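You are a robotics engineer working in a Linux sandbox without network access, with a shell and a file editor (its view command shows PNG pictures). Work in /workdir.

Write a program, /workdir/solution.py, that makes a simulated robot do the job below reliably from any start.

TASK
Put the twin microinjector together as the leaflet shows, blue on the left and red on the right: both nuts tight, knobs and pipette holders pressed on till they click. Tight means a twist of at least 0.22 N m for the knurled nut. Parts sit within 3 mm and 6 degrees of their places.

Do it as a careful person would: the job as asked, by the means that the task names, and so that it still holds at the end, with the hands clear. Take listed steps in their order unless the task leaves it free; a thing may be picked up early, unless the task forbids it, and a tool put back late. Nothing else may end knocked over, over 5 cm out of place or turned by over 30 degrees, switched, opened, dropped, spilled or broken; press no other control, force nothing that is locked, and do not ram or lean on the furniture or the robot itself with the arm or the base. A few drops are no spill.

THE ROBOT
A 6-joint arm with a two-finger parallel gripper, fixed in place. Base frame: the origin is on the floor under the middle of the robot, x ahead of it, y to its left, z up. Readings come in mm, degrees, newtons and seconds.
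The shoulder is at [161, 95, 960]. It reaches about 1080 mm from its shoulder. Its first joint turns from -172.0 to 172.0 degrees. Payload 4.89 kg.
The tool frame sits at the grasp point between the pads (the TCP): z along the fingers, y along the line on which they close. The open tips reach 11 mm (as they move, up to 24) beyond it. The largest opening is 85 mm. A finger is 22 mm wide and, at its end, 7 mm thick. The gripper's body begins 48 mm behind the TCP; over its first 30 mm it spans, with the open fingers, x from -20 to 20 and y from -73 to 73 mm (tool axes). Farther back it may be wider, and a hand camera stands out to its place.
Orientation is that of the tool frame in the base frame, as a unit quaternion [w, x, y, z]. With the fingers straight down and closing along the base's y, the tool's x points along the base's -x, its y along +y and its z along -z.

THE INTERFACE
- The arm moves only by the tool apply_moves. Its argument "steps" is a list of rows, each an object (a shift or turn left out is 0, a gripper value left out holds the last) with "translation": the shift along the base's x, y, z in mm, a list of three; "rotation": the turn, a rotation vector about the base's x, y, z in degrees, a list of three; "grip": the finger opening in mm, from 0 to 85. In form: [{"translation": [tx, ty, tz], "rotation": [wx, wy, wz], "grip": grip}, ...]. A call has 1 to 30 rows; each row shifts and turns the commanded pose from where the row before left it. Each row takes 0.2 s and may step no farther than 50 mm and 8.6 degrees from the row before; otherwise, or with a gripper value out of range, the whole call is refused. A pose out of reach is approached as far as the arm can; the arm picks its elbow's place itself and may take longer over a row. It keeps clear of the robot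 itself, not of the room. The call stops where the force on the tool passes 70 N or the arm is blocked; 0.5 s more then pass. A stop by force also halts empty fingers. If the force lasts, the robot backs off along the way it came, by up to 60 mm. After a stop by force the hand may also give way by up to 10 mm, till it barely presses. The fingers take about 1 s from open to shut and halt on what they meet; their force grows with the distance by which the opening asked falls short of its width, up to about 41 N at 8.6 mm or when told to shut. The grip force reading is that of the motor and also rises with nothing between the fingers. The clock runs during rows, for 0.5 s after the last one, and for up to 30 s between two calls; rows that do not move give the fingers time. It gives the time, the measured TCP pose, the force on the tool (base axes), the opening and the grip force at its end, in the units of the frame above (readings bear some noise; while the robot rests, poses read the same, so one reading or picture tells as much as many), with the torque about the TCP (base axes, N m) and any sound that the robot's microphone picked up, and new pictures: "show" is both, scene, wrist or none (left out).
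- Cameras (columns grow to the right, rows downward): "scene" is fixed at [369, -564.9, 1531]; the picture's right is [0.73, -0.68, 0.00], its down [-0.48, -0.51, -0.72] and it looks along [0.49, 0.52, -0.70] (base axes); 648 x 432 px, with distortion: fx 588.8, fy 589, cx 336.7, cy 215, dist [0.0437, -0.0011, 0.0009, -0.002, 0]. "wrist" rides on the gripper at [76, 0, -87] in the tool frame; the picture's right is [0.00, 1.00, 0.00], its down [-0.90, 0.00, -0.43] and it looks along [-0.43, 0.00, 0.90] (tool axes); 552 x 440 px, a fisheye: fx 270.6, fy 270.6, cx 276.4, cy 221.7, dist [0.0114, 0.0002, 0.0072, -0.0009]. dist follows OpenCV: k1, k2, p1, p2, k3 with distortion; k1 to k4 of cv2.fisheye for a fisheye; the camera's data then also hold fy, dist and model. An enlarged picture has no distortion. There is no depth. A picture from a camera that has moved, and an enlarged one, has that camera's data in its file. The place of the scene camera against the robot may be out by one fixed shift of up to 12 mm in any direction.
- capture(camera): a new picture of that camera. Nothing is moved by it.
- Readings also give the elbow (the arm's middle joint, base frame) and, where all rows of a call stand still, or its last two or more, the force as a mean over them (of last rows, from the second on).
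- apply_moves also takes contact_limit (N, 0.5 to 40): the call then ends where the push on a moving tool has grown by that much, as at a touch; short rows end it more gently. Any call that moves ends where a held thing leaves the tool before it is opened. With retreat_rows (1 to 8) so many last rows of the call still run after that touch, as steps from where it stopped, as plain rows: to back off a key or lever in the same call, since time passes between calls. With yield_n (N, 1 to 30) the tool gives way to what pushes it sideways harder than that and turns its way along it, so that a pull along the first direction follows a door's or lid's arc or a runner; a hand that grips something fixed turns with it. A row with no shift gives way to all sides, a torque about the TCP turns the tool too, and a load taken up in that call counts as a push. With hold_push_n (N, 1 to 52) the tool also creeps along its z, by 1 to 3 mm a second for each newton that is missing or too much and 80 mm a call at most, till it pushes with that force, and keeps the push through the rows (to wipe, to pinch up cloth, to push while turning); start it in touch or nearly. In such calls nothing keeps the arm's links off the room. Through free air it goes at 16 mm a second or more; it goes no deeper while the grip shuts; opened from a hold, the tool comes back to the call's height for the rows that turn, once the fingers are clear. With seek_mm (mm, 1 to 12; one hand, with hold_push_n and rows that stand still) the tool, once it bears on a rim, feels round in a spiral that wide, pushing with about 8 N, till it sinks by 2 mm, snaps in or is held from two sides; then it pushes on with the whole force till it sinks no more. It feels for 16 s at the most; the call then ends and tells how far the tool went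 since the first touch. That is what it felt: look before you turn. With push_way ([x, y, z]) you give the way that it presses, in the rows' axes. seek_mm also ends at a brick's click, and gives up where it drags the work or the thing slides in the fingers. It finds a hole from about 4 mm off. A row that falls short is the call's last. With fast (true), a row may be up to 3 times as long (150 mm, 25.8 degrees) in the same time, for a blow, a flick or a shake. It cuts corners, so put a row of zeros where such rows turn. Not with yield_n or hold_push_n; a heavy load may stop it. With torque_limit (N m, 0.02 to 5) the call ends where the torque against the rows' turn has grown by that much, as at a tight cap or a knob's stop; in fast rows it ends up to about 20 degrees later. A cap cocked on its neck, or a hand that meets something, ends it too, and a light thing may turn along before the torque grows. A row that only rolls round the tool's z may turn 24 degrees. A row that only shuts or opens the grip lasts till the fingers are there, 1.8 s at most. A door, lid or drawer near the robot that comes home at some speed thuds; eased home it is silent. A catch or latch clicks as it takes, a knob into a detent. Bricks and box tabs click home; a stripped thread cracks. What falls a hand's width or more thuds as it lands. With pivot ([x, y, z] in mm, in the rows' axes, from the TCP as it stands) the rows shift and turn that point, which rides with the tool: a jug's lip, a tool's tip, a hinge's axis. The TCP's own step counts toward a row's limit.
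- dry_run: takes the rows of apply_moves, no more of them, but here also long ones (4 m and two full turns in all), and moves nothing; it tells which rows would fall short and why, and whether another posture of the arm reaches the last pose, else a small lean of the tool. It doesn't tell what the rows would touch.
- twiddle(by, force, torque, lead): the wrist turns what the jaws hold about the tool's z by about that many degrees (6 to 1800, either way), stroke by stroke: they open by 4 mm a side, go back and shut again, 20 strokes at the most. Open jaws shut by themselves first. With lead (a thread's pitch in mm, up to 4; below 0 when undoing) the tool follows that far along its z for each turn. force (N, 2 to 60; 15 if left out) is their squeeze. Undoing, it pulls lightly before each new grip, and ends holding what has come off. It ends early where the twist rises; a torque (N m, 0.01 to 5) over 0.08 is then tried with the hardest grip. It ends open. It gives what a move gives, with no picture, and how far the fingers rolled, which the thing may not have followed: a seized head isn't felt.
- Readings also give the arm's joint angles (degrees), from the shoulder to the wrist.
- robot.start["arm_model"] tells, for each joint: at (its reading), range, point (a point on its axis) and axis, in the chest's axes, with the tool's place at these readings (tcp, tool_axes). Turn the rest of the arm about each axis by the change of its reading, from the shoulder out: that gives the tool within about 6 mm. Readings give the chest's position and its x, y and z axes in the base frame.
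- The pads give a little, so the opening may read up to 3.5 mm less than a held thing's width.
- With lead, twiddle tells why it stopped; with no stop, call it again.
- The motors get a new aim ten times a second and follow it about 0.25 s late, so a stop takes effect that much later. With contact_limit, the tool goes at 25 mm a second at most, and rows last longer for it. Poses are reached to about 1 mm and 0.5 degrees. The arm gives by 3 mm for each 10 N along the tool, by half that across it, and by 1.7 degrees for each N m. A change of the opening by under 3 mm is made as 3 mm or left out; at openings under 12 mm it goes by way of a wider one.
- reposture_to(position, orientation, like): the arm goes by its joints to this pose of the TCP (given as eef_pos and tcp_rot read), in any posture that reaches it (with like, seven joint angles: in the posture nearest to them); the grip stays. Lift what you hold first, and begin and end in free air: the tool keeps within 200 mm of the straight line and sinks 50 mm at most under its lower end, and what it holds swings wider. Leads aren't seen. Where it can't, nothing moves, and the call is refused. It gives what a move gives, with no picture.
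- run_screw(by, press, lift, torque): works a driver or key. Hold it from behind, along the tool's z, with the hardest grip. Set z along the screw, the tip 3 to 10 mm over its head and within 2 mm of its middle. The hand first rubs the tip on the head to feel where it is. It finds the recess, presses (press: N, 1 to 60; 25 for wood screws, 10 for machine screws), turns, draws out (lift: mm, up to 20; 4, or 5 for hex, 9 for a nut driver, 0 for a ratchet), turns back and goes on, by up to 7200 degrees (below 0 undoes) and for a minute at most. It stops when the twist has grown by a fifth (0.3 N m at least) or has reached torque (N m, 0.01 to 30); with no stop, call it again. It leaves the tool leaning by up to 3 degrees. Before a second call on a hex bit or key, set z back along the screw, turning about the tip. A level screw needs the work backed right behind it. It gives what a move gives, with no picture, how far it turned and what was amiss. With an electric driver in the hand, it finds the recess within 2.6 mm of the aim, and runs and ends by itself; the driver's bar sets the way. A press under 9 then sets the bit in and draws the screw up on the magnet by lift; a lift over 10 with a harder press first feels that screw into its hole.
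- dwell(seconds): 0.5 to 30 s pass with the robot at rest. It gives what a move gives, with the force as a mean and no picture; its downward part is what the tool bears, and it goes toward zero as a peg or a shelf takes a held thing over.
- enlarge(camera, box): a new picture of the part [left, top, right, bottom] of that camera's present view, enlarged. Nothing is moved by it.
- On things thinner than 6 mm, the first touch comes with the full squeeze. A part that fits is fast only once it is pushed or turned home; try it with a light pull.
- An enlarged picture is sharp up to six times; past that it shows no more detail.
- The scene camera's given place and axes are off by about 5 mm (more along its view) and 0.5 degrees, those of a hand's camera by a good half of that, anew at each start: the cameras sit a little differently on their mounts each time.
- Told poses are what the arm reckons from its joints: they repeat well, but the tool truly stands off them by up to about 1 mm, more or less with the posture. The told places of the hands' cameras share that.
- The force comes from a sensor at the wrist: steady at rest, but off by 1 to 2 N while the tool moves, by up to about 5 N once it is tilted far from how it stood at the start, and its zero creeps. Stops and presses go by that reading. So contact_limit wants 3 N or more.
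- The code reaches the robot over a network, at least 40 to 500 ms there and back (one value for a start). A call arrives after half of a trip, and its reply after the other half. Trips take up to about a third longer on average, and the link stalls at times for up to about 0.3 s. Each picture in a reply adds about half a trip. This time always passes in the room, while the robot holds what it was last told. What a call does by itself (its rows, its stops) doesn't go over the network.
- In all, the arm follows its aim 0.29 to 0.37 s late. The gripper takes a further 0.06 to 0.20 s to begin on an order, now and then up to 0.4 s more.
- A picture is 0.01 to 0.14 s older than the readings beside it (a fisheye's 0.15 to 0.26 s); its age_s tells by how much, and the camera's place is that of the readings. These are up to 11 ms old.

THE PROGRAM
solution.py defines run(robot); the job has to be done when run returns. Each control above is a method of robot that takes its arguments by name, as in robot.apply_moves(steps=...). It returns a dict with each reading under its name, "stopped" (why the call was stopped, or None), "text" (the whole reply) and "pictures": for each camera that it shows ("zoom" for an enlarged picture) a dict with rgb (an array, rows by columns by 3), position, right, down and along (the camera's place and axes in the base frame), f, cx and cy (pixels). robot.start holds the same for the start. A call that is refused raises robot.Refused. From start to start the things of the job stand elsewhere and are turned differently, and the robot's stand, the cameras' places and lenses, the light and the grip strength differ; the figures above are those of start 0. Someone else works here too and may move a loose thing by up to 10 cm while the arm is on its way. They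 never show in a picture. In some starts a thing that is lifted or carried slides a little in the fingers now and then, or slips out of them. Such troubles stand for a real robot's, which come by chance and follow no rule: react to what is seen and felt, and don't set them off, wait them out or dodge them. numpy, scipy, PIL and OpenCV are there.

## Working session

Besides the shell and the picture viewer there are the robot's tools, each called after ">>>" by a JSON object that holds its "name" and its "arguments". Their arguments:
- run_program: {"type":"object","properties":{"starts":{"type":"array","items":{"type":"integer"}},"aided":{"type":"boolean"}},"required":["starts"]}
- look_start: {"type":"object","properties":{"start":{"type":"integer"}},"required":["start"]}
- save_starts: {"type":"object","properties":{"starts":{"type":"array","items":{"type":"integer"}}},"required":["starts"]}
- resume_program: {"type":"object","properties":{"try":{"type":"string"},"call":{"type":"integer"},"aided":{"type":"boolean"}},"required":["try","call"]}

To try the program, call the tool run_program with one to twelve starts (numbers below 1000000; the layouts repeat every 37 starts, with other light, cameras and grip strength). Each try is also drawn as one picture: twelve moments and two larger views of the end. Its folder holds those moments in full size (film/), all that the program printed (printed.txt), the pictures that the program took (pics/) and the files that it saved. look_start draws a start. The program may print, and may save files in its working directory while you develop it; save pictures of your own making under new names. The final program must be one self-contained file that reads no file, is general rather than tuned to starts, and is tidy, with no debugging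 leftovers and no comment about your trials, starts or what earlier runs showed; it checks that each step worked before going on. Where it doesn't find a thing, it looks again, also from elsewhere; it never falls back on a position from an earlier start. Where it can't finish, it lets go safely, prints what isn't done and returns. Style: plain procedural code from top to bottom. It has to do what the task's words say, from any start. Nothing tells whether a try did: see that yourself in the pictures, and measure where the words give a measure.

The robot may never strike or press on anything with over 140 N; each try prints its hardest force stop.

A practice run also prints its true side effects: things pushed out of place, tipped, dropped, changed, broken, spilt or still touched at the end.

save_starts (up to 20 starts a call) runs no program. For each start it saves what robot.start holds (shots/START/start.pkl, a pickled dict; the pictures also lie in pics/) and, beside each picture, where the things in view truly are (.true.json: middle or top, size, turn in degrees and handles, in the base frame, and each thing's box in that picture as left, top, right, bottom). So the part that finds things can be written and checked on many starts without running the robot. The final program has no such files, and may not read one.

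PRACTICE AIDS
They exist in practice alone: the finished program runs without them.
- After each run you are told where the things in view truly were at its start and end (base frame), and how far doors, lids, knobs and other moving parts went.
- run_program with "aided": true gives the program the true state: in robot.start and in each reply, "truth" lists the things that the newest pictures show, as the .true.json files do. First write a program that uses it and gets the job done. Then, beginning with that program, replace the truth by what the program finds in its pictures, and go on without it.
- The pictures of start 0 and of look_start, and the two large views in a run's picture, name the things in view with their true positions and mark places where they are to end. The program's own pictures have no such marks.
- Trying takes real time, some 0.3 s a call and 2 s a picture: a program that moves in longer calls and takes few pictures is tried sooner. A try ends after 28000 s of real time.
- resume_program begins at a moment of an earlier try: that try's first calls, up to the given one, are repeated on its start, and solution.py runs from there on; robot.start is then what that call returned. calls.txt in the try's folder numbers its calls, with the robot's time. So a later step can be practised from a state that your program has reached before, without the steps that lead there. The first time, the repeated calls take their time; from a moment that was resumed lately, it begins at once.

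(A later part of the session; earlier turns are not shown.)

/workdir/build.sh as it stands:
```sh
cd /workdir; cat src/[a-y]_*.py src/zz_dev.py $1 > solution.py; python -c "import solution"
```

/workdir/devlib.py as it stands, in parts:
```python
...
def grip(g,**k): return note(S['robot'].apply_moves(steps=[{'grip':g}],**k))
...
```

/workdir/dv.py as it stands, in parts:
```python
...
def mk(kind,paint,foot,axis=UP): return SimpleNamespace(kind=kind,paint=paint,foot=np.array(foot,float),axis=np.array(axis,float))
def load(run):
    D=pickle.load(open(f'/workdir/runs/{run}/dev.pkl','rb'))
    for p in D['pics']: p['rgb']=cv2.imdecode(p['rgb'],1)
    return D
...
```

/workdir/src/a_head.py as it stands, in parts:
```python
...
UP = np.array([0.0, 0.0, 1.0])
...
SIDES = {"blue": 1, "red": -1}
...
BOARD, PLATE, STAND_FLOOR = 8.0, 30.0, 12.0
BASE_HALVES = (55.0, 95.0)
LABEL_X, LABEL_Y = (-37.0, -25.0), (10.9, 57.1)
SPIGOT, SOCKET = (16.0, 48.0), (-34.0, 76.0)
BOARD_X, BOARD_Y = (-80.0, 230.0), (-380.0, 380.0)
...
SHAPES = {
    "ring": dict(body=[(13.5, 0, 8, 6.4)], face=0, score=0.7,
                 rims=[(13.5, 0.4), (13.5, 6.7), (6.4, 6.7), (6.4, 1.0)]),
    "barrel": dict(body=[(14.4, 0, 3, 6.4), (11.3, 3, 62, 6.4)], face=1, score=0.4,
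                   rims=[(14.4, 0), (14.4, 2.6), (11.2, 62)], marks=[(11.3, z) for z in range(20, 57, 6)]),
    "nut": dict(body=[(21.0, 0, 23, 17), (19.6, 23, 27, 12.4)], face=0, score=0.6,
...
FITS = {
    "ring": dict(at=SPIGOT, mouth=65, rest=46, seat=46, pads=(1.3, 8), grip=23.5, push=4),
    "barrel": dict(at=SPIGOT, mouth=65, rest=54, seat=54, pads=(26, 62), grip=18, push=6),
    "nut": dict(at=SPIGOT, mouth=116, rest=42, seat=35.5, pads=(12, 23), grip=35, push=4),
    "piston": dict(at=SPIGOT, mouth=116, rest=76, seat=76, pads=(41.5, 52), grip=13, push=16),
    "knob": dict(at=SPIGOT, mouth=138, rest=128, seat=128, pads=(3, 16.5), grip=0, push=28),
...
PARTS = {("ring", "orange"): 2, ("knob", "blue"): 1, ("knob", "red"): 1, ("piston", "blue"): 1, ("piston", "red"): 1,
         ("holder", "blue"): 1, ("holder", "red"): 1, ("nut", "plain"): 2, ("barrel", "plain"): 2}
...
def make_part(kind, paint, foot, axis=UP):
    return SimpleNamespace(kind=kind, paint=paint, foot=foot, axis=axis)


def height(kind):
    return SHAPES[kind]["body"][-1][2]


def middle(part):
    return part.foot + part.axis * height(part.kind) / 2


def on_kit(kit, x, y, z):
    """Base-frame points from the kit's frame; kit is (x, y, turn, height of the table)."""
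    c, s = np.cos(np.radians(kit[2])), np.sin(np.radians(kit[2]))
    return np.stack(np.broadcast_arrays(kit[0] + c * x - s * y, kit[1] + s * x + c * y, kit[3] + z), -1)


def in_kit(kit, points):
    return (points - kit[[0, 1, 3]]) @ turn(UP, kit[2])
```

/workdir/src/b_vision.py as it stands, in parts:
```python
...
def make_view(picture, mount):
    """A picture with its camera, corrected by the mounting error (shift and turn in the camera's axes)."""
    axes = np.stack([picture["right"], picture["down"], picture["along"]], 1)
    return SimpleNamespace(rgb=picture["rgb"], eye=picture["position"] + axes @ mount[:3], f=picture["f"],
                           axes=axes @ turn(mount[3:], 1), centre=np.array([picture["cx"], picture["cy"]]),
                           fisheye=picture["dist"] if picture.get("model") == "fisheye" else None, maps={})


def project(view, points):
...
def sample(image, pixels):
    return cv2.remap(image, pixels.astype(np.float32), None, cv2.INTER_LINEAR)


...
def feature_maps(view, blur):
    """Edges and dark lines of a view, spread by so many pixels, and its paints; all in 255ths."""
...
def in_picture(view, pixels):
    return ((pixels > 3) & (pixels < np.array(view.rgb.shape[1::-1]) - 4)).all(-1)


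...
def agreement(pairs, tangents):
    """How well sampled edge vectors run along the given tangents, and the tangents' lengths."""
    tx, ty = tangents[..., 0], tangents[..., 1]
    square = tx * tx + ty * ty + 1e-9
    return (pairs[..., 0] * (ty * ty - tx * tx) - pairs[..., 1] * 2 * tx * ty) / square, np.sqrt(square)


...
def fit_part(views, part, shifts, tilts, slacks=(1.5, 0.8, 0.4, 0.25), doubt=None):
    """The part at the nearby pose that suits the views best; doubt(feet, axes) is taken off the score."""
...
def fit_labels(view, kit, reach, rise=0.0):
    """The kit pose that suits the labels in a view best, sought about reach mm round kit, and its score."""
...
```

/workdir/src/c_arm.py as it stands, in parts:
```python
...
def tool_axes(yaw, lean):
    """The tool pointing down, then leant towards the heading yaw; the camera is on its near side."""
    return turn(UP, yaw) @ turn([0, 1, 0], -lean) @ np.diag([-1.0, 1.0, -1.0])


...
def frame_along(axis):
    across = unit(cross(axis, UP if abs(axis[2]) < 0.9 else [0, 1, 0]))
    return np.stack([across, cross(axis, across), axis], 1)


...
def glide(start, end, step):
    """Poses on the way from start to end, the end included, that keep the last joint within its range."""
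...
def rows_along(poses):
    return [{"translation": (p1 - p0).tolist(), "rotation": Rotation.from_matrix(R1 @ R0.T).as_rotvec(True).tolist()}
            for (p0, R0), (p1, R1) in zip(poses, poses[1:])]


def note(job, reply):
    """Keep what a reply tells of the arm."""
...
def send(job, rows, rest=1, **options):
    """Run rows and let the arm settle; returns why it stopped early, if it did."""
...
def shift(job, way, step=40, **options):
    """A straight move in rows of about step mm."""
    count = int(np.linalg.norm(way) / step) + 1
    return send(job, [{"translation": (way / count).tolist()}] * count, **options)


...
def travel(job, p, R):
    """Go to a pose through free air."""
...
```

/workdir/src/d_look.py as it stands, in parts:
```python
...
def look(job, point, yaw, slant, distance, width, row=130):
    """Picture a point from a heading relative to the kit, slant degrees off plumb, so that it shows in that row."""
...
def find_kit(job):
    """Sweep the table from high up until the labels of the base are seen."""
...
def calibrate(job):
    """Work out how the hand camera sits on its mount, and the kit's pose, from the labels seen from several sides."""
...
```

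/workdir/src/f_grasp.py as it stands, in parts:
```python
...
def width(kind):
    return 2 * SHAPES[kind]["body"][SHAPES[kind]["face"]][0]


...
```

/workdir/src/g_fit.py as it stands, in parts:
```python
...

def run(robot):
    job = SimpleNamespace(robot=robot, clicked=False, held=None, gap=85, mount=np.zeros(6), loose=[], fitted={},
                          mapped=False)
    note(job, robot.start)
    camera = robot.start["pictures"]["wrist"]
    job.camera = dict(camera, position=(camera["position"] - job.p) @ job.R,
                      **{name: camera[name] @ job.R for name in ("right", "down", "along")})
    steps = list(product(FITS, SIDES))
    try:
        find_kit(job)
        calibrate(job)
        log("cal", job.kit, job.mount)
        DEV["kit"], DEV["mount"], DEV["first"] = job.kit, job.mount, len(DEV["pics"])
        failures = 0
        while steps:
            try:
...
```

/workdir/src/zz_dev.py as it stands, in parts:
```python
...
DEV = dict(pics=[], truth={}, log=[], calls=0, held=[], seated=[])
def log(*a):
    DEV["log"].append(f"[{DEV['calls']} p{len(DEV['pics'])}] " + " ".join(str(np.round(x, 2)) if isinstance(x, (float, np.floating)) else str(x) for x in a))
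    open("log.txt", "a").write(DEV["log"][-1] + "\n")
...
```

View /workdir/pics/m.png

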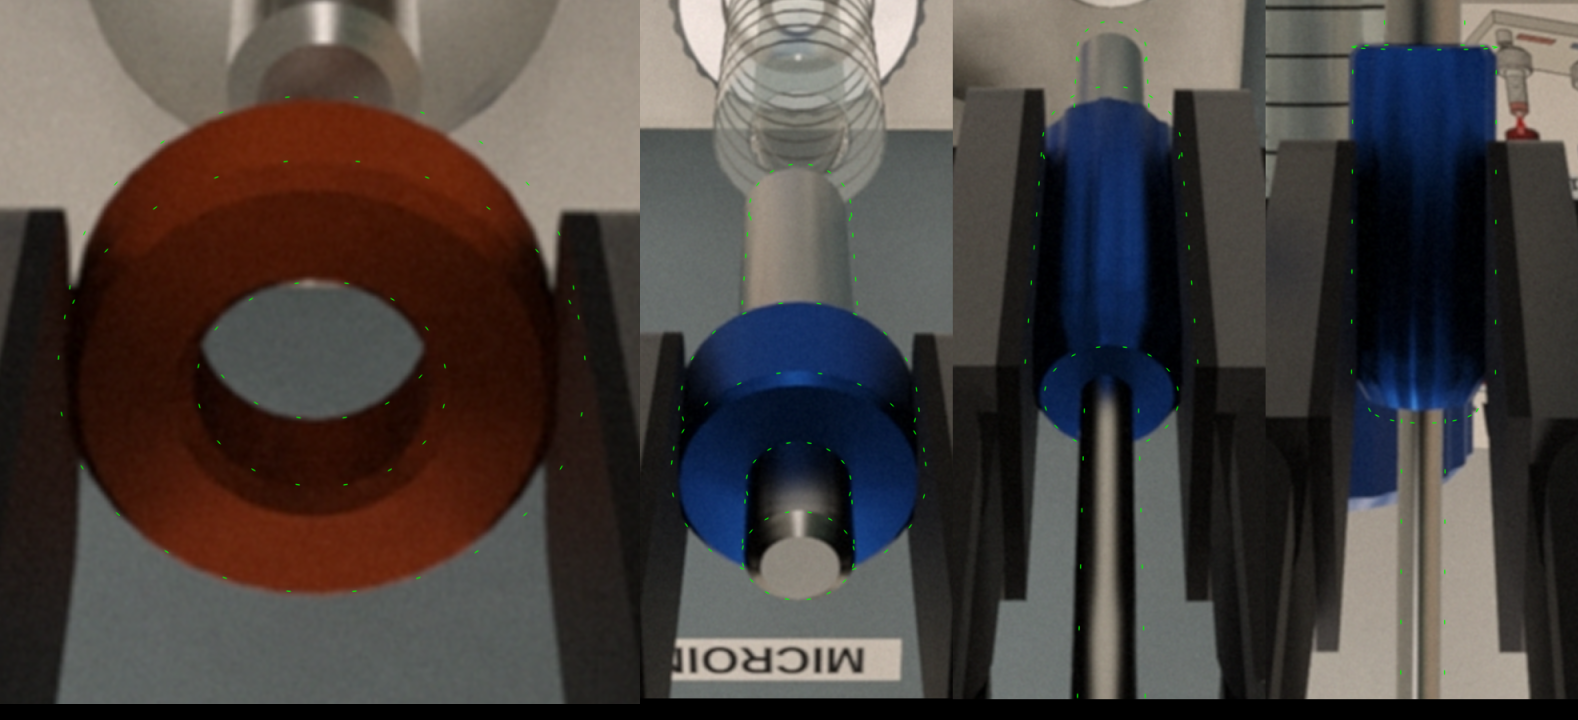

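```bash
cd /workdir && cat > t7.py <<'E'
from dv import *
x=np.load('cal12.npy')[:6]
sh=pickle.load(open('runs/007_start12/shots.pkl','rb'))
G={k:[] for k in SHAPES}
for kind,paint,i,p in (('ring','orange',12,(644,150,742.6)),('nut','plain',15,(698,214,742.6)),('knob','blue',18,(781,173,742.6)),('holder','blue',21,(835,235,746.6)),('barrel','plain',24,(880,102,742.6)),('piston','blue',27,(805,17,742.6))):
    V=[make_view(s[1],x) for s in sh[i:i+3]]
    f=fit_part(V,mk(kind,paint,p),np.eye(3)[:2],[],(.8,.4,.25));G[kind]+=[(v,f) for v in V]
for run in ('014_start12','014_start1'):
    D=load(run);last=None
    for i,part,R in D['held']:
        if part.kind!='ring' and i-1!=last and i<96 and not(run.endswith('t1') and i>60):
            v=make_view(D['pics'][i],D['mount']);f=fit_part([v],part,[R[:,1]*.4],[],(.4,.25));G[part.kind].append((v,f))
        last=i
def heat(kind,rs,zs):
    out=[]
    a=np.radians(np.arange(2.5,360,5))
    R,Z=np.meshgrid(rs,zs);tot=np.zeros((2,)+R.shape);cnt=tot.copy()
    for v,p in G[kind]:
        lines,_=feature_maps(v,.7);F=frame_along(p.axis);eye=(v.eye-p.foot)@F;a0=np.arctan2(eye[1],eye[0])
        L=np.stack([R[...,None]*np.cos(a+a0),R[...,None]*np.sin(a+a0),Z[...,None]+0*a],-1).astype(np.float32)
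        T=np.stack([-np.sin(a+a0),np.cos(a+a0),0*a],-1)
        q=project(v,p.foot+L@F.T);t=project(v,p.foot+(L+T*.1)@F.T)-q
        s=sample(lines,q.reshape(-1,len(a),2)).reshape(*q.shape[:3],4)/255
        m=agreement(s[...,:2],t)[0]
        if kind=='barrel': m=np.maximum(m,agreement(s[...,2:],t)[0])
        ins=in_picture(v,q)
        for j,sel in enumerate((np.cos(a)>0,np.cos(a)<0)): tot[j]+=(m*ins)[...,sel].sum(-1);cnt[j]+=ins[...,sel].sum(-1)
    return tot/np.maximum(cnt,1)
from scipy.ndimage import maximum_filter
if __name__=='__main__':
  for kind in SHAPES:
    rs=np.arange(1.5,width(kind)/2+4,.1);zs=np.arange(-2,height(kind)+2,.1)
    H=np.concatenate([heat(kind,rs,zs[k:k+100]) for k in range(0,len(zs),100)],1)
    print(kind,len(G[kind]))
    for nm,h in (('front',H[0]),('back',H[1]),('both',H.mean(0))):
        pk=np.argwhere((h==maximum_filter(h,9))&(h>.27));pk=sorted(pk,key=lambda q:-h[tuple(q)])[:11]
        print('  ',nm,' '.join('(%.1f,%.1f):%.2f'%(rs[j],zs[i],h[i,j]) for i,j in sorted(pk,key=lambda q:q[0])))
E
python t7.py
```

```text
ring 3
   front (13.5,-0.5):0.42 (13.5,0.5):0.54 (13.6,1.8):0.45 (13.6,6.5):0.49 (6.3,6.5):0.49 (12.5,7.4):0.36 (13.6,7.7):0.47 (7.5,7.7):0.37 (6.4,7.8):0.50 (13.6,8.5):0.39 (7.5,9.0):0.42
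   back (6.6,6.3):0.47 (13.6,6.5):0.51 (7.7,6.5):0.36 (12.7,7.3):0.34 (7.6,7.4):0.45 (13.5,7.7):0.48 (6.4,7.7):0.45 (6.3,8.5):0.39 (7.5,8.7):0.42 (12.5,8.7):0.34 (6.2,9.9):0.34
   both (13.6,0.7):0.36 (13.6,1.8):0.29 (13.6,6.5):0.50 (6.4,6.6):0.46 (12.6,7.5):0.33 (13.6,7.6):0.46 (7.5,7.6):0.39 (6.4,7.8):0.47 (12.5,8.7):0.35 (7.5,8.8):0.41
barrel 7
   front (14.2,-1.1):0.43 (14.5,3.2):0.42 (14.6,4.6):0.36 (11.4,19.6):0.48 (11.3,25.7):0.43 (11.0,31.2):0.44 (11.3,31.7):0.44 (11.4,38.1):0.44 (11.4,44.1):0.44 (11.3,49.7):0.43 (11.2,55.6):0.42
   back (14.4,2.8):0.30 (11.6,19.7):0.30 (11.3,26.1):0.31 (11.7,31.7):0.29 (11.4,44.0):0.32 (10.7,44.8):0.30 (11.4,50.1):0.37 (10.6,50.8):0.36 (11.4,56.1):0.42 (6.3,61.0):0.32 (11.6,61.2):0.30
   both (14.8,0.9):0.28 (14.4,2.9):0.35 (6.6,3.3):0.29 (14.1,3.9):0.31 (11.5,19.8):0.39 (11.4,25.9):0.37 (11.4,32.0):0.36 (11.4,38.0):0.36 (11.4,44.1):0.38 (11.4,50.1):0.40 (11.5,56.0):0.41
nut 7
   front (12.2,26.5):0.38 (19.6,26.9):0.43
   back (12.1,22.0):0.29 (12.7,26.6):0.41 (19.6,26.9):0.38
   both (19.6,26.9):0.40 (12.5,26.9):0.39
piston 5
   front (10.7,39.5):0.46 (10.2,50.2):0.27 (11.0,51.0):0.33 (4.4,51.7):0.38 (10.2,51.9):0.45 (11.0,51.9):0.28 (11.0,53.5):0.35 (3.1,62.4):0.32
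   back (11.1,50.8):0.33 (10.2,51.9):0.28 (4.7,60.8):0.34 (3.2,62.4):0.34
   both (11.0,51.0):0.32 (10.2,51.9):0.36 (4.6,61.0):0.29 (3.1,62.5):0.33
knob 5
   front (20.4,0.1):0.28 (19.0,18.5):0.44 (11.0,18.7):0.54
   back (20.7,16.2):0.32 (19.3,17.5):0.42 (11.1,18.1):0.52
   both (19.1,17.7):0.34 (19.0,18.2):0.34 (11.0,18.6):0.50
holder 4
   front (3.5,14.9):0.28 (5.0,16.3):0.34 (9.2,17.0):0.33 (9.2,17.9):0.35 (2.0,50.7):0.29 (5.1,50.8):0.33 (2.9,82.4):0.42 (2.8,90.6):0.30
   back (3.0,91.1):0.45
   both (3.0,91.0):0.35
```

```bash
cd /workdir && python - <<'E'
f=open('src/g_fit.py').read()
a=f.index('def run(robot):');b=f.index('    steps = list(product(FITS')
f=f[:a]+'''def begin(robot):
    job = SimpleNamespace(robot=robot, clicked=False, held=None, gap=85, mount=np.zeros(6), loose=[], fitted={},
                          mapped=False)
    note(job, robot.start)
    camera = robot.start["pictures"]["wrist"]
    job.camera = dict(camera, position=(camera["position"] - job.p) @ job.R,
                      **{name: camera[name] @ job.R for name in ("right", "down", "along")})
    return job


def run(robot):
    job = begin(robot)
'''+f[b:]
open('src/g_fit.py','w').write(f)
h=open('src/a_head.py').read()
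h=h.replace("LABEL_X, LABEL_Y = (-37.0, -25.0)","LABEL_X, LABEL_Y = (-36.0, -24.0)").replace("(-34.0, 76.0)","(-34.0, 76.0)")
open('src/a_head.py','w').write(h)
E
cat > x1.py <<'E'


def _run(robot):
    job = begin(robot); find_kit(job); calibrate(job); log("cal", job.kit, job.mount)
    DEV["kit"], DEV["mount"], DEV["groups"] = job.kit, job.mount, []
    T = DEV["pics"][-1]["truth"] + sum((p["truth"] or [] for p in DEV["pics"]), []) + DEV["start_truth"]
    seen_ = {(t["name"], tuple(t["centre"])): t for t in T}
    for t in seen_.values():
        for kind, paint in PARTS:
            if kind in t["name"] and (paint not in SIDES or paint in t["name"]) and "base" not in t["name"]:
                job.loose.append(make_part(kind, paint, np.array(t["centre"]) - UP * height(kind) / 2))
    job.mapped = True
    for kind in SHAPES:
        part = min((p for p in job.loose if p.kind == kind), key=lambda p: np.linalg.norm(p.foot - [650, 0, 740]))
        n = len(DEV["pics"])
        for yaw, slant in ((-60, 15), (-60, 45), (-20, 62), (0, 30), (30, 62), (60, 45), (60, 15)):
            look(job, middle(part), yaw, slant, 160, 95 + height(kind), 190)
        DEV["groups"].append((part, n, len(DEV["pics"])))
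    for side in (1, -1):
        n = len(DEV["pics"])
        for yaw, slant in ((-60, 15), (-60, 45), (0, 55), (0, 20), (60, 45), (60, 15)):
            look(job, on_kit(job.kit, -12, 45 * side, 40), yaw, slant, 165, 200, 150)
        DEV["groups"].append((side, n, len(DEV["pics"])))
    # stiction
    p0 = on_kit(job.kit, 16, 48, 170); travel(job, p0, tool_axes(0, 0))
    for name, d in (("x", [.25, 0, 0]), ("y", [0, .25, 0]), ("xdown", [.25, 0, -2]), ("ydown", [0, .25, -2])):
        out = []; p = job.p.copy()
        for k in [1] * 7 + [-1] * 9:
            send(job, [{"translation": [d[0] * k, d[1] * k, d[2]]}], rest=1); out.append(job.p - p)
        for j in range(3): log(name, "xyz"[j], np.array(out)[:, j].round(1).tolist())
    out = []
    for k in range(6): send(job, [], rest=1); out.append(job.p - p)
    log("still", np.array(out).round(1).tolist())
E
sh build.sh x1.py
```

```text
(no output)
```

>>> {"name": "run_program", "arguments": {"starts": [12,18], "aided": true}}

```text
start 12: the program ran to its end; ended at 331 s after 196 calls; force stops 0; side effects: none; picture: runs/015_start12/film.png
truly, at the start (base frame, mm): seal ring middle [644.0, 150.0, 747.0], turned 18.0 degrees; injector barrel middle [880.0, 102.0, 774.0], turned 44.0 degrees; blue piston middle [805.0, 17.0, 774.0], turned -103.0 degrees; seal ring middle [707.0, -239.0, 747.0], turned 147.0 degrees; injector barrel middle [751.0, -321.0, 774.0], turned 12.0 degrees; red piston middle [886.0, -326.0, 774.0], turned 6.0 degrees; knurled nut middle [698.0, 214.0, 756.0], turned -52.0 degrees; blue knob middle [781.0, 173.0, 752.0], turned -154.0 degrees; blue pipette holder middle [835.0, 235.0, 793.0], turned -90.0 degrees; knurled nut middle [819.0, -223.0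, 756.0], turned -161.0 degrees; red knob middle [810.0, -407.0, 752.0], turned 158.0 degrees; red pipette holder middle [805.0, -320.0, 793.0], turned -90.0 degrees; injector base middle [700.0, -80.0, 771.0], turned -90.0 degrees; injector kit board middle [775.0, -80.0, 761.0], turned -90.0 degrees
truly, at the end (base frame, mm): seal ring middle [644.0, 150.0, 747.0], turned 18.0 degrees; injector barrel middle [880.0, 102.0, 774.0], turned 44.0 degrees; blue piston middle [805.0, 17.0, 774.0], turned -103.0 degrees; seal ring middle [707.0, -239.0, 747.0], turned 147.0 degrees; injector barrel middle [751.0, -321.0, 774.0], turned 12.0 degrees; red piston middle [886.0, -326.0, 774.0], turned 6.0 degrees; knurled nut middle [698.0, 214.0, 756.0], turned -52.0 degrees; blue knob middle [781.0, 173.0, 752.0], turned -154.0 degrees; blue pipette holder middle [835.0, 235.0, 793.0], turned -90.0 degrees; knurled nut middle [819.0, -223.0, 756.0], turned -161.0 degrees; red knob middle [810.0, -407.0, 752.0], turned 158.0 degrees; red pipette holder middle [805.0, -320.0, 793.0], turned -90.0 degrees; injector base middle [700.0, -80.0, 771.0], turned -90.0 degrees; injector kit board middle [775.0, -80.0, 761.0], turned -90.0 degrees; microinjector leaflet middle [1042.0, -100.0, 868.0], turned -90.0 degrees

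start 18: the program ran to its end; ended at 258 s after 196 calls; force stops 0; side effects: none; picture: runs/015_start18/film.png
truly, at the start (base frame, mm): seal ring middle [739.0, 214.0, 747.0], turned -59.0 degrees; injector barrel middle [878.0, 373.0, 774.0], turned 159.0 degrees; blue piston middle [908.0, 89.0, 774.0], turned -42.0 degrees; seal ring middle [889.0, -154.0, 747.0], turned 65.0 degrees; injector barrel middle [888.0, -82.0, 774.0], turned 178.0 degrees; red piston middle [683.0, -207.0, 774.0], turned -147.0 degrees; knurled nut middle [742.0, 435.0, 756.0], turned -166.0 degrees; blue knob middle [770.0, 281.0, 752.0], turned -14.0 degrees; blue pipette holder middle [835.0, 385.0, 793.0], turned -90.0 degrees; knurled nut middle [777.0, -73.0, 756.0], turned -118.0 degrees; red knob middle [795.0, -233.0, 752.0], turned 21.0 degrees; red pipette holder middle [805.0, -170.0, 793.0], turned -90.0 degrees; injector base middle [700.0, 70.0, 771.0], turned -90.0 degrees; injector kit board middle [775.0, 70.0, 761.0], turned -90.0 degrees
truly, at the end (base frame, mm): seal ring middle [739.0, 214.0, 747.0], turned -59.0 degrees; injector barrel middle [878.0, 373.0, 774.0], turned 159.0 degrees; blue piston middle [908.0, 89.0, 774.0], turned -42.0 degrees; red piston middle [683.0, -207.0, 774.0], turned -147.0 degrees; knurled nut middle [742.0, 435.0, 756.0], turned -166.0 degrees; blue knob middle [770.0, 281.0, 752.0], turned -14.0 degrees; blue pipette holder middle [835.0, 385.0, 793.0], turned -90.0 degrees; knurled nut middle [777.0, -73.0, 756.0], turned -118.0 degrees; red knob middle [795.0, -233.0, 752.0], turned 21.0 degrees; red pipette holder middle [805.0, -170.0, 793.0], turned -90.0 degrees; injector base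 middle [700.0, 70.0, 771.0], turned -90.0 degrees; injector kit board middle [775.0, 70.0, 761.0], turned -90.0 degrees; microinjector leaflet middle [1046.0, 139.0, 868.0], turned -90.0 degrees
```

```bash
cd /workdir; cat runs/015_start12/log.txt | cut -c1-200; grep -e cal -e real -e 'x x' -e 'y y' -e 'xdown x' -e 'ydown y' runs/015_start18/log.txt; cat runs/015*/printed.txt
```

```text
[17 p9] cal [698.65 -81.13  -0.1  735.01] [ 0.29 -2.38  0.16  0.04 -0.08 -0.11]
[142 p63] x x [0.1, 1.1, 1.0, 1.0, 1.0, 1.0, 1.9, 1.9, 0.9, 0.9, 0.9, 0.9, 0.9, -0.2, -0.2, -0.2]
[142 p63] x y [0.0, 0.3, 0.3, 0.3, 0.3, 0.3, 0.6, 0.5, 0.2, 0.3, 0.3, 0.3, 0.3, 0.0, 0.0, 0.0]
[142 p63] x z [-0.1, 0.1, 0.1, 0.1, 0.2, 0.2, -0.1, 0.0, 0.2, 0.2, 0.2, 0.2, 0.2, 0.0, 0.0, 0.0]
[158 p63] y x [0.0, 0.0, -0.2, -0.1, -0.1, -0.2, -0.2, -0.1, -0.1, -0.1, -0.2, -0.1, -0.1, 0.0, 0.0, 0.0]
[158 p63] y y [0.0, 0.0, 1.1, 1.1, 1.1, 1.1, 1.1, 1.1, 1.1, 1.1, 1.1, 1.1, 1.1, 0.1, 0.1, 0.1]
[158 p63] y z [0.0, 0.0, 0.1, 0.1, 0.1, 0.1, 0.1, 0.1, 0.1, 0.1, 0.1, 0.1, 0.1, 0.0, 0.0, 0.0]
[174 p63] xdown x [0.1, 0.2, 0.1, 1.2, 0.9, 0.9, 1.0, 1.1, 1.2, 1.3, 1.1, 0.3, 0.1, 0.3, 0.2, -0.9]
[174 p63] xdown y [0.1, -0.1, 0.0, 0.2, 0.2, 0.2, 0.0, 0.4, 0.2, -0.1, 0.1, 0.0, 0.0, 0.1, -0.1, -0.2]
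[174 p63] xdown z [-1.8, -3.9, -5.8, -8.1, -10.2, -12.3, -14.2, -16.2, -18.3, -20.2, -22.1, -24.2, -26.1, -28.3, -30.3, -32.3]
[190 p63] ydown x [1.1, 1.0, 0.8, 0.8, 0.6, 0.9, 0.9, 0.7, 0.8, 0.9, 0.7, 1.0, 1.0, 0.1, 0.3, -0.1]
[190 p63] ydown y [0.2, 0.2, 1.2, 1.0, 1.0, 1.1, 1.3, 1.0, 1.1, 1.2, 1.2, 0.0, 0.0, -0.1, -0.2, 0.0]
[190 p63] ydown z [-2.1, -4.0, -5.9, -7.9, -10.0, -11.9, -14.0, -16.1, -17.9, -20.0, -22.1, -23.9, -26.0, -27.8, -29.8, -31.9]
[196 p63] still [[0.0, 0.0, -31.9], [0.0, 0.0, -31.8], [0.0, 0.0, -31.8], [0.0, 0.0, -31.8], [0.0, 0.0, -31.9], [0.0, 0.0, -31.9]]
[196 p63] real 226.85 cpu 3.31 sim 331.2
[17 p9] cal [700.19  69.92  -0.11 734.84] [ 0.84  0.97 -3.02 -0.08 -0.14  0.16]
[142 p63] x x [0.0, 1.3, 1.3, 1.3, 1.3, 1.3, 1.3, 1.3, 1.3, 1.3, 1.3, 1.3, 1.3, -0.1, -0.1, -0.1]
[158 p63] y y [0.0, 0.0, 0.0, 0.0, 1.3, 1.3, 1.3, 1.3, 1.3, 1.3, -0.2, -0.2, -0.2, -0.2, -0.2, -0.2]
[174 p63] xdown x [0.2, 0.4, 0.4, 0.4, 1.4, 1.3, 1.8, 1.2, 1.2, 0.4, 0.2, 0.4, 0.4, 0.2, 0.3, -0.7]
[190 p63] ydown y [-0.5, 0.7, 0.6, 0.6, 1.1, 1.3, 1.4, 1.3, 1.2, 1.4, 0.7, 0.7, 0.1, 0.0, 0.1, 0.3]
[196 p63] real 188.01 cpu 3.34 sim 257.4
```

```bash
cd /workdir && cat > x2.py <<'E'


def _run(robot):
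    job = begin(robot)
    send(job, rows_along([(job.p, job.R)] + glide((job.p, job.R), (np.array([716., -32, 1000]), tool_axes(0, 0)), 48)), rest=2)
    shift(job, -UP * 100, rest=2)
    def series(name, rows, n=12, **k):
        p, R, out = job.p.copy(), job.R.copy(), []
        for _ in range(n):
            send(job, rows, rest=2, **k); out.append(np.r_[job.p - p, Rotation.from_matrix(job.R @ R.T).as_rotvec(True)])
        out = np.array(out)
        for j in (range(3) if "rot" not in name else (0, 4)): log(name, j, out[:, j].round(1 if j < 3 else 2).tolist())
    T = lambda *v: {"translation": list(v)}
    series("away5", [T(5, 5, 5), T(-4.8, -4.8, -4.8)])
    series("away5rest", [T(5, 5, 5), {}, {}, T(-4.8, -4.8, -4.8)])
    series("up10", [T(0, 0, 10), {}, {}, T(.2, .2, -10)])
    series("away2rest", [T(2, 2, 0), {}, {}, T(-1.8, -1.8, 0)])
    series("contact", [T(.2, .2, -2)], contact_limit=5)
    series("rot", [{"rotation": [0, .1, 0]}])
    series("rotaway", [{"rotation": [0, 2, 0]}, {}, {}, {"rotation": [0, -2.1, 0]}])
    log(job.p)
E
sh build.sh x2.py
```

```text
(no output)
```

>>> {"name": "run_program", "arguments": {"starts": [12]}}

```text
start 12: the program ran to its end; ended at 181 s after 86 calls; force stops 0; side effects: none; picture: runs/016_start12/film.png
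truly, at the start (base frame, mm): seal ring middle [644.0, 150.0, 747.0], turned 18.0 degrees; injector barrel middle [880.0, 102.0, 774.0], turned 44.0 degrees; blue piston middle [805.0, 17.0, 774.0], turned -103.0 degrees; seal ring middle [707.0, -239.0, 747.0], turned 147.0 degrees; injector barrel middle [751.0, -321.0, 774.0], turned 12.0 degrees; red piston middle [886.0, -326.0, 774.0], turned 6.0 degrees; knurled nut middle [698.0, 214.0, 756.0], turned -52.0 degrees; blue knob middle [781.0, 173.0, 752.0], turned -154.0 degrees; blue pipette holder middle [835.0, 235.0, 793.0], turned -90.0 degrees; knurled nut middle [819.0, -223.0, 756.0], turned -161.0 degrees; red knob middle [810.0, -407.0, 752.0], turned 158.0 degrees; red pipette holder middle [805.0, -320.0, 793.0], turned -90.0 degrees; injector base middle [700.0, -80.0, 771.0], turned -90.0 degrees; injector kit board middle [775.0, -80.0, 761.0], turned -90.0 degrees
truly, at the end (base frame, mm): seal ring middle [644.0, 150.0, 747.0], turned 18.0 degrees; injector barrel middle [880.0, 102.0, 774.0], turned 44.0 degrees; blue piston middle [805.0, 17.0, 774.0], turned -103.0 degrees; seal ring middle [707.0, -239.0, 747.0], turned 147.0 degrees; injector barrel middle [751.0, -321.0, 774.0], turned 12.0 degrees; red piston middle [886.0, -326.0, 774.0], turned 6.0 degrees; knurled nut middle [698.0, 214.0, 756.0], turned -52.0 degrees; blue knob middle [781.0, 173.0, 752.0], turned -154.0 degrees; blue pipette holder middle [835.0, 235.0, 793.0], turned -90.0 degrees; knurled nut middle [819.0, -223.0, 756.0], turned -161.0 degrees; red knob middle [810.0, -407.0, 752.0], turned 158.0 degrees; red pipette holder middle [805.0, -320.0, 793.0], turned -90.0 degrees; injector base middle [700.0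, -80.0, 771.0], turned -90.0 degrees; injector kit board middle [775.0, -80.0, 761.0], turned -90.0 degrees; microinjector leaflet middle [1042.0, -100.0, 868.0], turned -90.0 degrees
```

```bash
cd /workdir && cat runs/016_start12/log.txt
```

```text
[14 p0] away5 0 [0.1, 0.0, 0.8, 0.4, 1.2, 1.3, 2.0, 1.5, 1.7, 2.7, 2.2, 2.4]
[14 p0] away5 1 [1.0, 0.5, 1.0, 1.4, 1.4, 1.6, 1.3, 2.2, 2.6, 2.1, 2.2, 2.6]
[14 p0] away5 2 [0.1, 0.6, 0.7, 0.9, 0.7, 0.7, 1.2, 1.4, 1.4, 1.9, 2.0, 2.2]
[26 p0] away5rest 0 [0.4, 0.5, 0.8, 0.6, 1.2, 1.2, 1.3, 1.8, 1.6, 2.2, 1.9, 2.3]
[26 p0] away5rest 1 [0.4, 0.6, 0.8, 0.9, 1.3, 1.2, 0.9, 1.5, 2.1, 1.9, 2.9, 2.6]
[26 p0] away5rest 2 [0.1, 0.1, 0.6, 0.8, 1.3, 1.2, 1.7, 2.0, 1.9, 2.3, 2.6, 2.8]
[38 p0] up10 0 [0.0, 0.4, 0.4, 1.4, 1.2, 1.2, 1.4, 2.1, 2.2, 2.2, 2.0, 2.0]
[38 p0] up10 1 [0.1, 0.1, 0.1, 0.4, 1.2, 1.2, 1.4, 1.3, 1.5, 1.5, 2.5, 2.4]
[38 p0] up10 2 [-0.3, -0.3, -0.5, -0.2, -0.9, -0.5, -0.2, -0.9, -0.2, -0.7, -0.6, -0.3]
[50 p0] away2rest 0 [1.1, 1.1, 1.3, 1.3, 1.4, 1.5, 2.2, 2.1, 2.1, 2.3, 2.3, 2.8]
[50 p0] away2rest 1 [-0.1, 0.1, 0.4, 1.0, 1.0, 1.3, 1.4, 1.2, 1.4, 1.7, 2.7, 2.6]
[50 p0] away2rest 2 [0.3, 0.2, 0.1, 0.2, 0.3, -0.1, -0.4, -0.4, -0.5, -0.6, -0.2, 0.0]
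[62 p0] contact 0 [0.0, 0.0, 1.1, 1.1, 1.2, 0.9, 2.1, 1.9, 2.1, 2.1, 1.7, 2.6]
[62 p0] contact 1 [-0.1, 0.0, 0.2, 0.2, 1.2, 1.0, 1.1, 1.1, 1.1, 1.0, 2.2, 2.2]
[62 p0] contact 2 [-2.0, -3.8, -6.1, -8.1, -10.1, -12.1, -13.9, -16.1, -17.9, -20.0, -22.2, -23.8]
[74 p0] rot 0 [0.0, 0.0, 0.0, 0.0, 0.1, 0.1, 0.1, 0.1, 0.1, -0.6, -0.6, -0.6]
[74 p0] rot 4 [0.0, 0.0, 0.0, 0.0, 0.46, 0.46, 0.46, 0.46, 0.46, 0.92, 0.92, 0.92]
[86 p0] rotaway 0 [-0.1, 0.9, 0.5, 0.0, 0.1, 0.3, 0.4, 0.2, 0.6, -0.1, 0.3, 0.4]
[86 p0] rotaway 4 [0.0, 0.0, -0.11, -0.23, -0.57, -0.69, -0.57, -0.69, -0.57, -0.92, -0.92, -0.92]
[86 p0] [728.  -20.2 881.2]
[86 p0] real 101.13 cpu 0.15 sim 180.7
```

```bash
cd /workdir
cat > t8.py <<'E'
import t7
from t7 import *
SHAPES['spigot']=dict(body=[(16.5,0,16,0),(6,16,35,0)],face=0,rims=[(16.5,0),(16.5,15.5),(6,16),(6,33.5),(4.5,35)])
SHAPES['socket']=dict(body=[(9,0,20,0)],face=0,rims=[(9,0),(9,19.5),(3.9,18.8),(5.1,20)])
G=t7.G
for k in SHAPES: G[k]=[]
for run in ('015_start12','015_start18'):
    D=load(run);kit=D['kit']
    for part,a,b in D['groups']:
        V=[make_view(p,D['mount']) for p in D['pics'][a:b]]
        if part in (1,-1):
            K=np.array([fit_labels(v,kit,1.5)[0] for v in V]);K=np.median(K,0)
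            for kind,(x,y) in (('spigot',SPIGOT),('socket',SOCKET)):
                f=fit_part(V,mk(kind,'plain',on_kit(K,x,y*part,PLATE)),np.eye(3)*.7,[],(.7,.4,.25));G[kind]+=[(v,f) for v in V]
                print(kind,in_kit(K,f.foot),round(f.score,2))
        else:
            f=fit_part(V,part,np.eye(3),[],(.8,.4,.25));print(part.kind,len(V),f.foot-part.foot,round(f.score,2));G[part.kind]+=[(v,f) for v in V]
for kind in SHAPES:
    rs=np.arange(1.5,width(kind)/2+4,.1);zs=np.arange(-2,height(kind)+2,.1)
    H=np.concatenate([heat(kind,rs,zs[k:k+100]) for k in range(0,len(zs),100)],1)
    print(kind,len(G[kind]))
    for nm,h in (('front',H[0]),('back',H[1])):
        pk=np.argwhere((h==maximum_filter(h,9))&(h>.22));pk=sorted(pk,key=lambda q:-h[tuple(q)])[:12]
        print('  ',nm,' '.join('(%.1f,%.1f):%.2f'%(rs[j],zs[i],h[i,j]) for i,j in sorted(pk,key=lambda q:q[0])))
E
time python t8.py
```

```text
ring 7 [-0.81 -1.01 -0.44] 0.74
barrel 7 [-0.69 -1.12 -0.52] 0.41
nut 7 [-0.57 -1.2  -0.13] 0.59
piston 7 [-0.73 -0.87 -0.84] 0.53
knob 7 [-0.63 -1.03 -0.59] 0.65
holder 7 [-0.41 -1.03 -0.68] 0.45
spigot [16.49 48.13 28.64] 0.42
socket [-33.76  76.39  28.86] 0.45
spigot [ 16.43 -47.94  28.82] 0.45
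socket [-33.82 -76.08  29.04] 0.46
ring 7 [ 0.1  -0.01  0.03] 0.76
barrel 7 [-0.04  0.1  -0.19] 0.42
nut 7 [0.23 0.09 0.11] 0.61
piston 7 [ 0.16  0.05 -0.15] 0.54
knob 7 [ 0.23  0.04 -0.5 ] 0.54
holder 7 [ 0.2   0.06 -0.48] 0.46
spigot [15.93 48.09 29.39] 0.44
socket [-34.05  76.14  29.52] 0.47
spigot [ 16.05 -48.01  29.48] 0.45
socket [-34.01 -76.06  29.66] 0.47
ring 14
   front (13.3,-0.3):0.38 (13.5,0.8):0.41 (13.5,6.7):0.41 (6.5,7.0):0.48 (12.5,7.8):0.38 (7.5,7.9):0.33
   back (6.4,0.8):0.27 (6.4,6.7):0.49 (13.3,7.0):0.53 (7.4,7.8):0.43
barrel 14
   front (14.7,0.0):0.47 (11.3,0.3):0.27 (14.6,3.3):0.55 (6.8,3.6):0.37 (11.5,4.4):0.43 (11.5,20.0):0.49 (11.5,26.0):0.47 (11.4,31.7):0.46 (11.5,38.0):0.46 (11.5,44.0):0.46 (11.5,50.0):0.47 (11.5,56.0):0.48
   back (6.5,3.1):0.36 (14.1,3.7):0.31 (11.4,20.0):0.30 (11.3,26.2):0.31 (11.4,31.9):0.33 (11.3,38.3):0.35 (11.3,44.4):0.38 (11.4,50.2):0.43 (11.3,56.4):0.47 (9.1,57.2):0.27 (6.0,57.8):0.26 (11.4,61.6):0.38
nut 14
   front (21.4,0.1):0.26 (21.4,0.7):0.25 (12.6,27.1):0.48 (19.5,27.1):0.39
   back (12.2,22.0):0.26 (12.2,26.5):0.51 (12.8,26.9):0.37 (19.6,27.0):0.43 (11.8,27.8):0.31
piston 14
   front (5.7,-0.1):0.27 (5.9,1.5):0.36 (10.9,39.9):0.57 (10.0,50.4):0.23 (11.0,51.1):0.44 (10.1,51.9):0.39 (4.5,51.9):0.32 (4.5,61.0):0.33 (3.0,62.4):0.31
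   back (10.9,51.3):0.42 (4.4,61.6):0.35 (3.1,62.4):0.38
knob 14
   front (20.8,0.1):0.23 (20.9,16.1):0.22 (19.0,18.0):0.34 (10.9,18.2):0.45
   back (19.1,17.9):0.40 (10.9,18.3):0.49
holder 14
   front (9.3,-2.0):0.28 (6.6,15.2):0.23 (5.2,16.9):0.37 (9.1,17.3):0.52 (8.1,17.5):0.25 (6.6,18.5):0.36 (4.9,49.8):0.40 (2.0,50.0):0.30 (2.9,81.9):0.58 (2.9,90.8):0.24 (1.9,92.1):0.24
   back (5.2,49.5):0.34 (2.9,91.2):0.46
spigot 24
   front (16.1,-0.8):0.30 (16.4,1.1):0.29 (17.8,2.1):0.24 (15.2,14.6):0.23 (16.6,15.7):0.36 (5.8,16.1):0.37 (6.0,33.5):0.30 (4.3,35.5):0.41
   back (16.5,15.3):0.46 (5.8,34.2):0.34 (4.2,35.3):0.51
socket 24
   front (8.7,-0.5):0.35 (9.0,1.3):0.41 (3.9,16.8):0.28 (7.9,18.3):0.27 (9.0,19.2):0.33 (3.9,19.3):0.39 (8.0,20.2):0.50 (5.0,20.4):0.47
   back (3.9,19.1):0.49 (8.0,20.2):0.47 (4.9,20.3):0.42 (2.8,21.9):0.23
real	1m37.122s
user	1m35.023s
sys	0m5.687s
```

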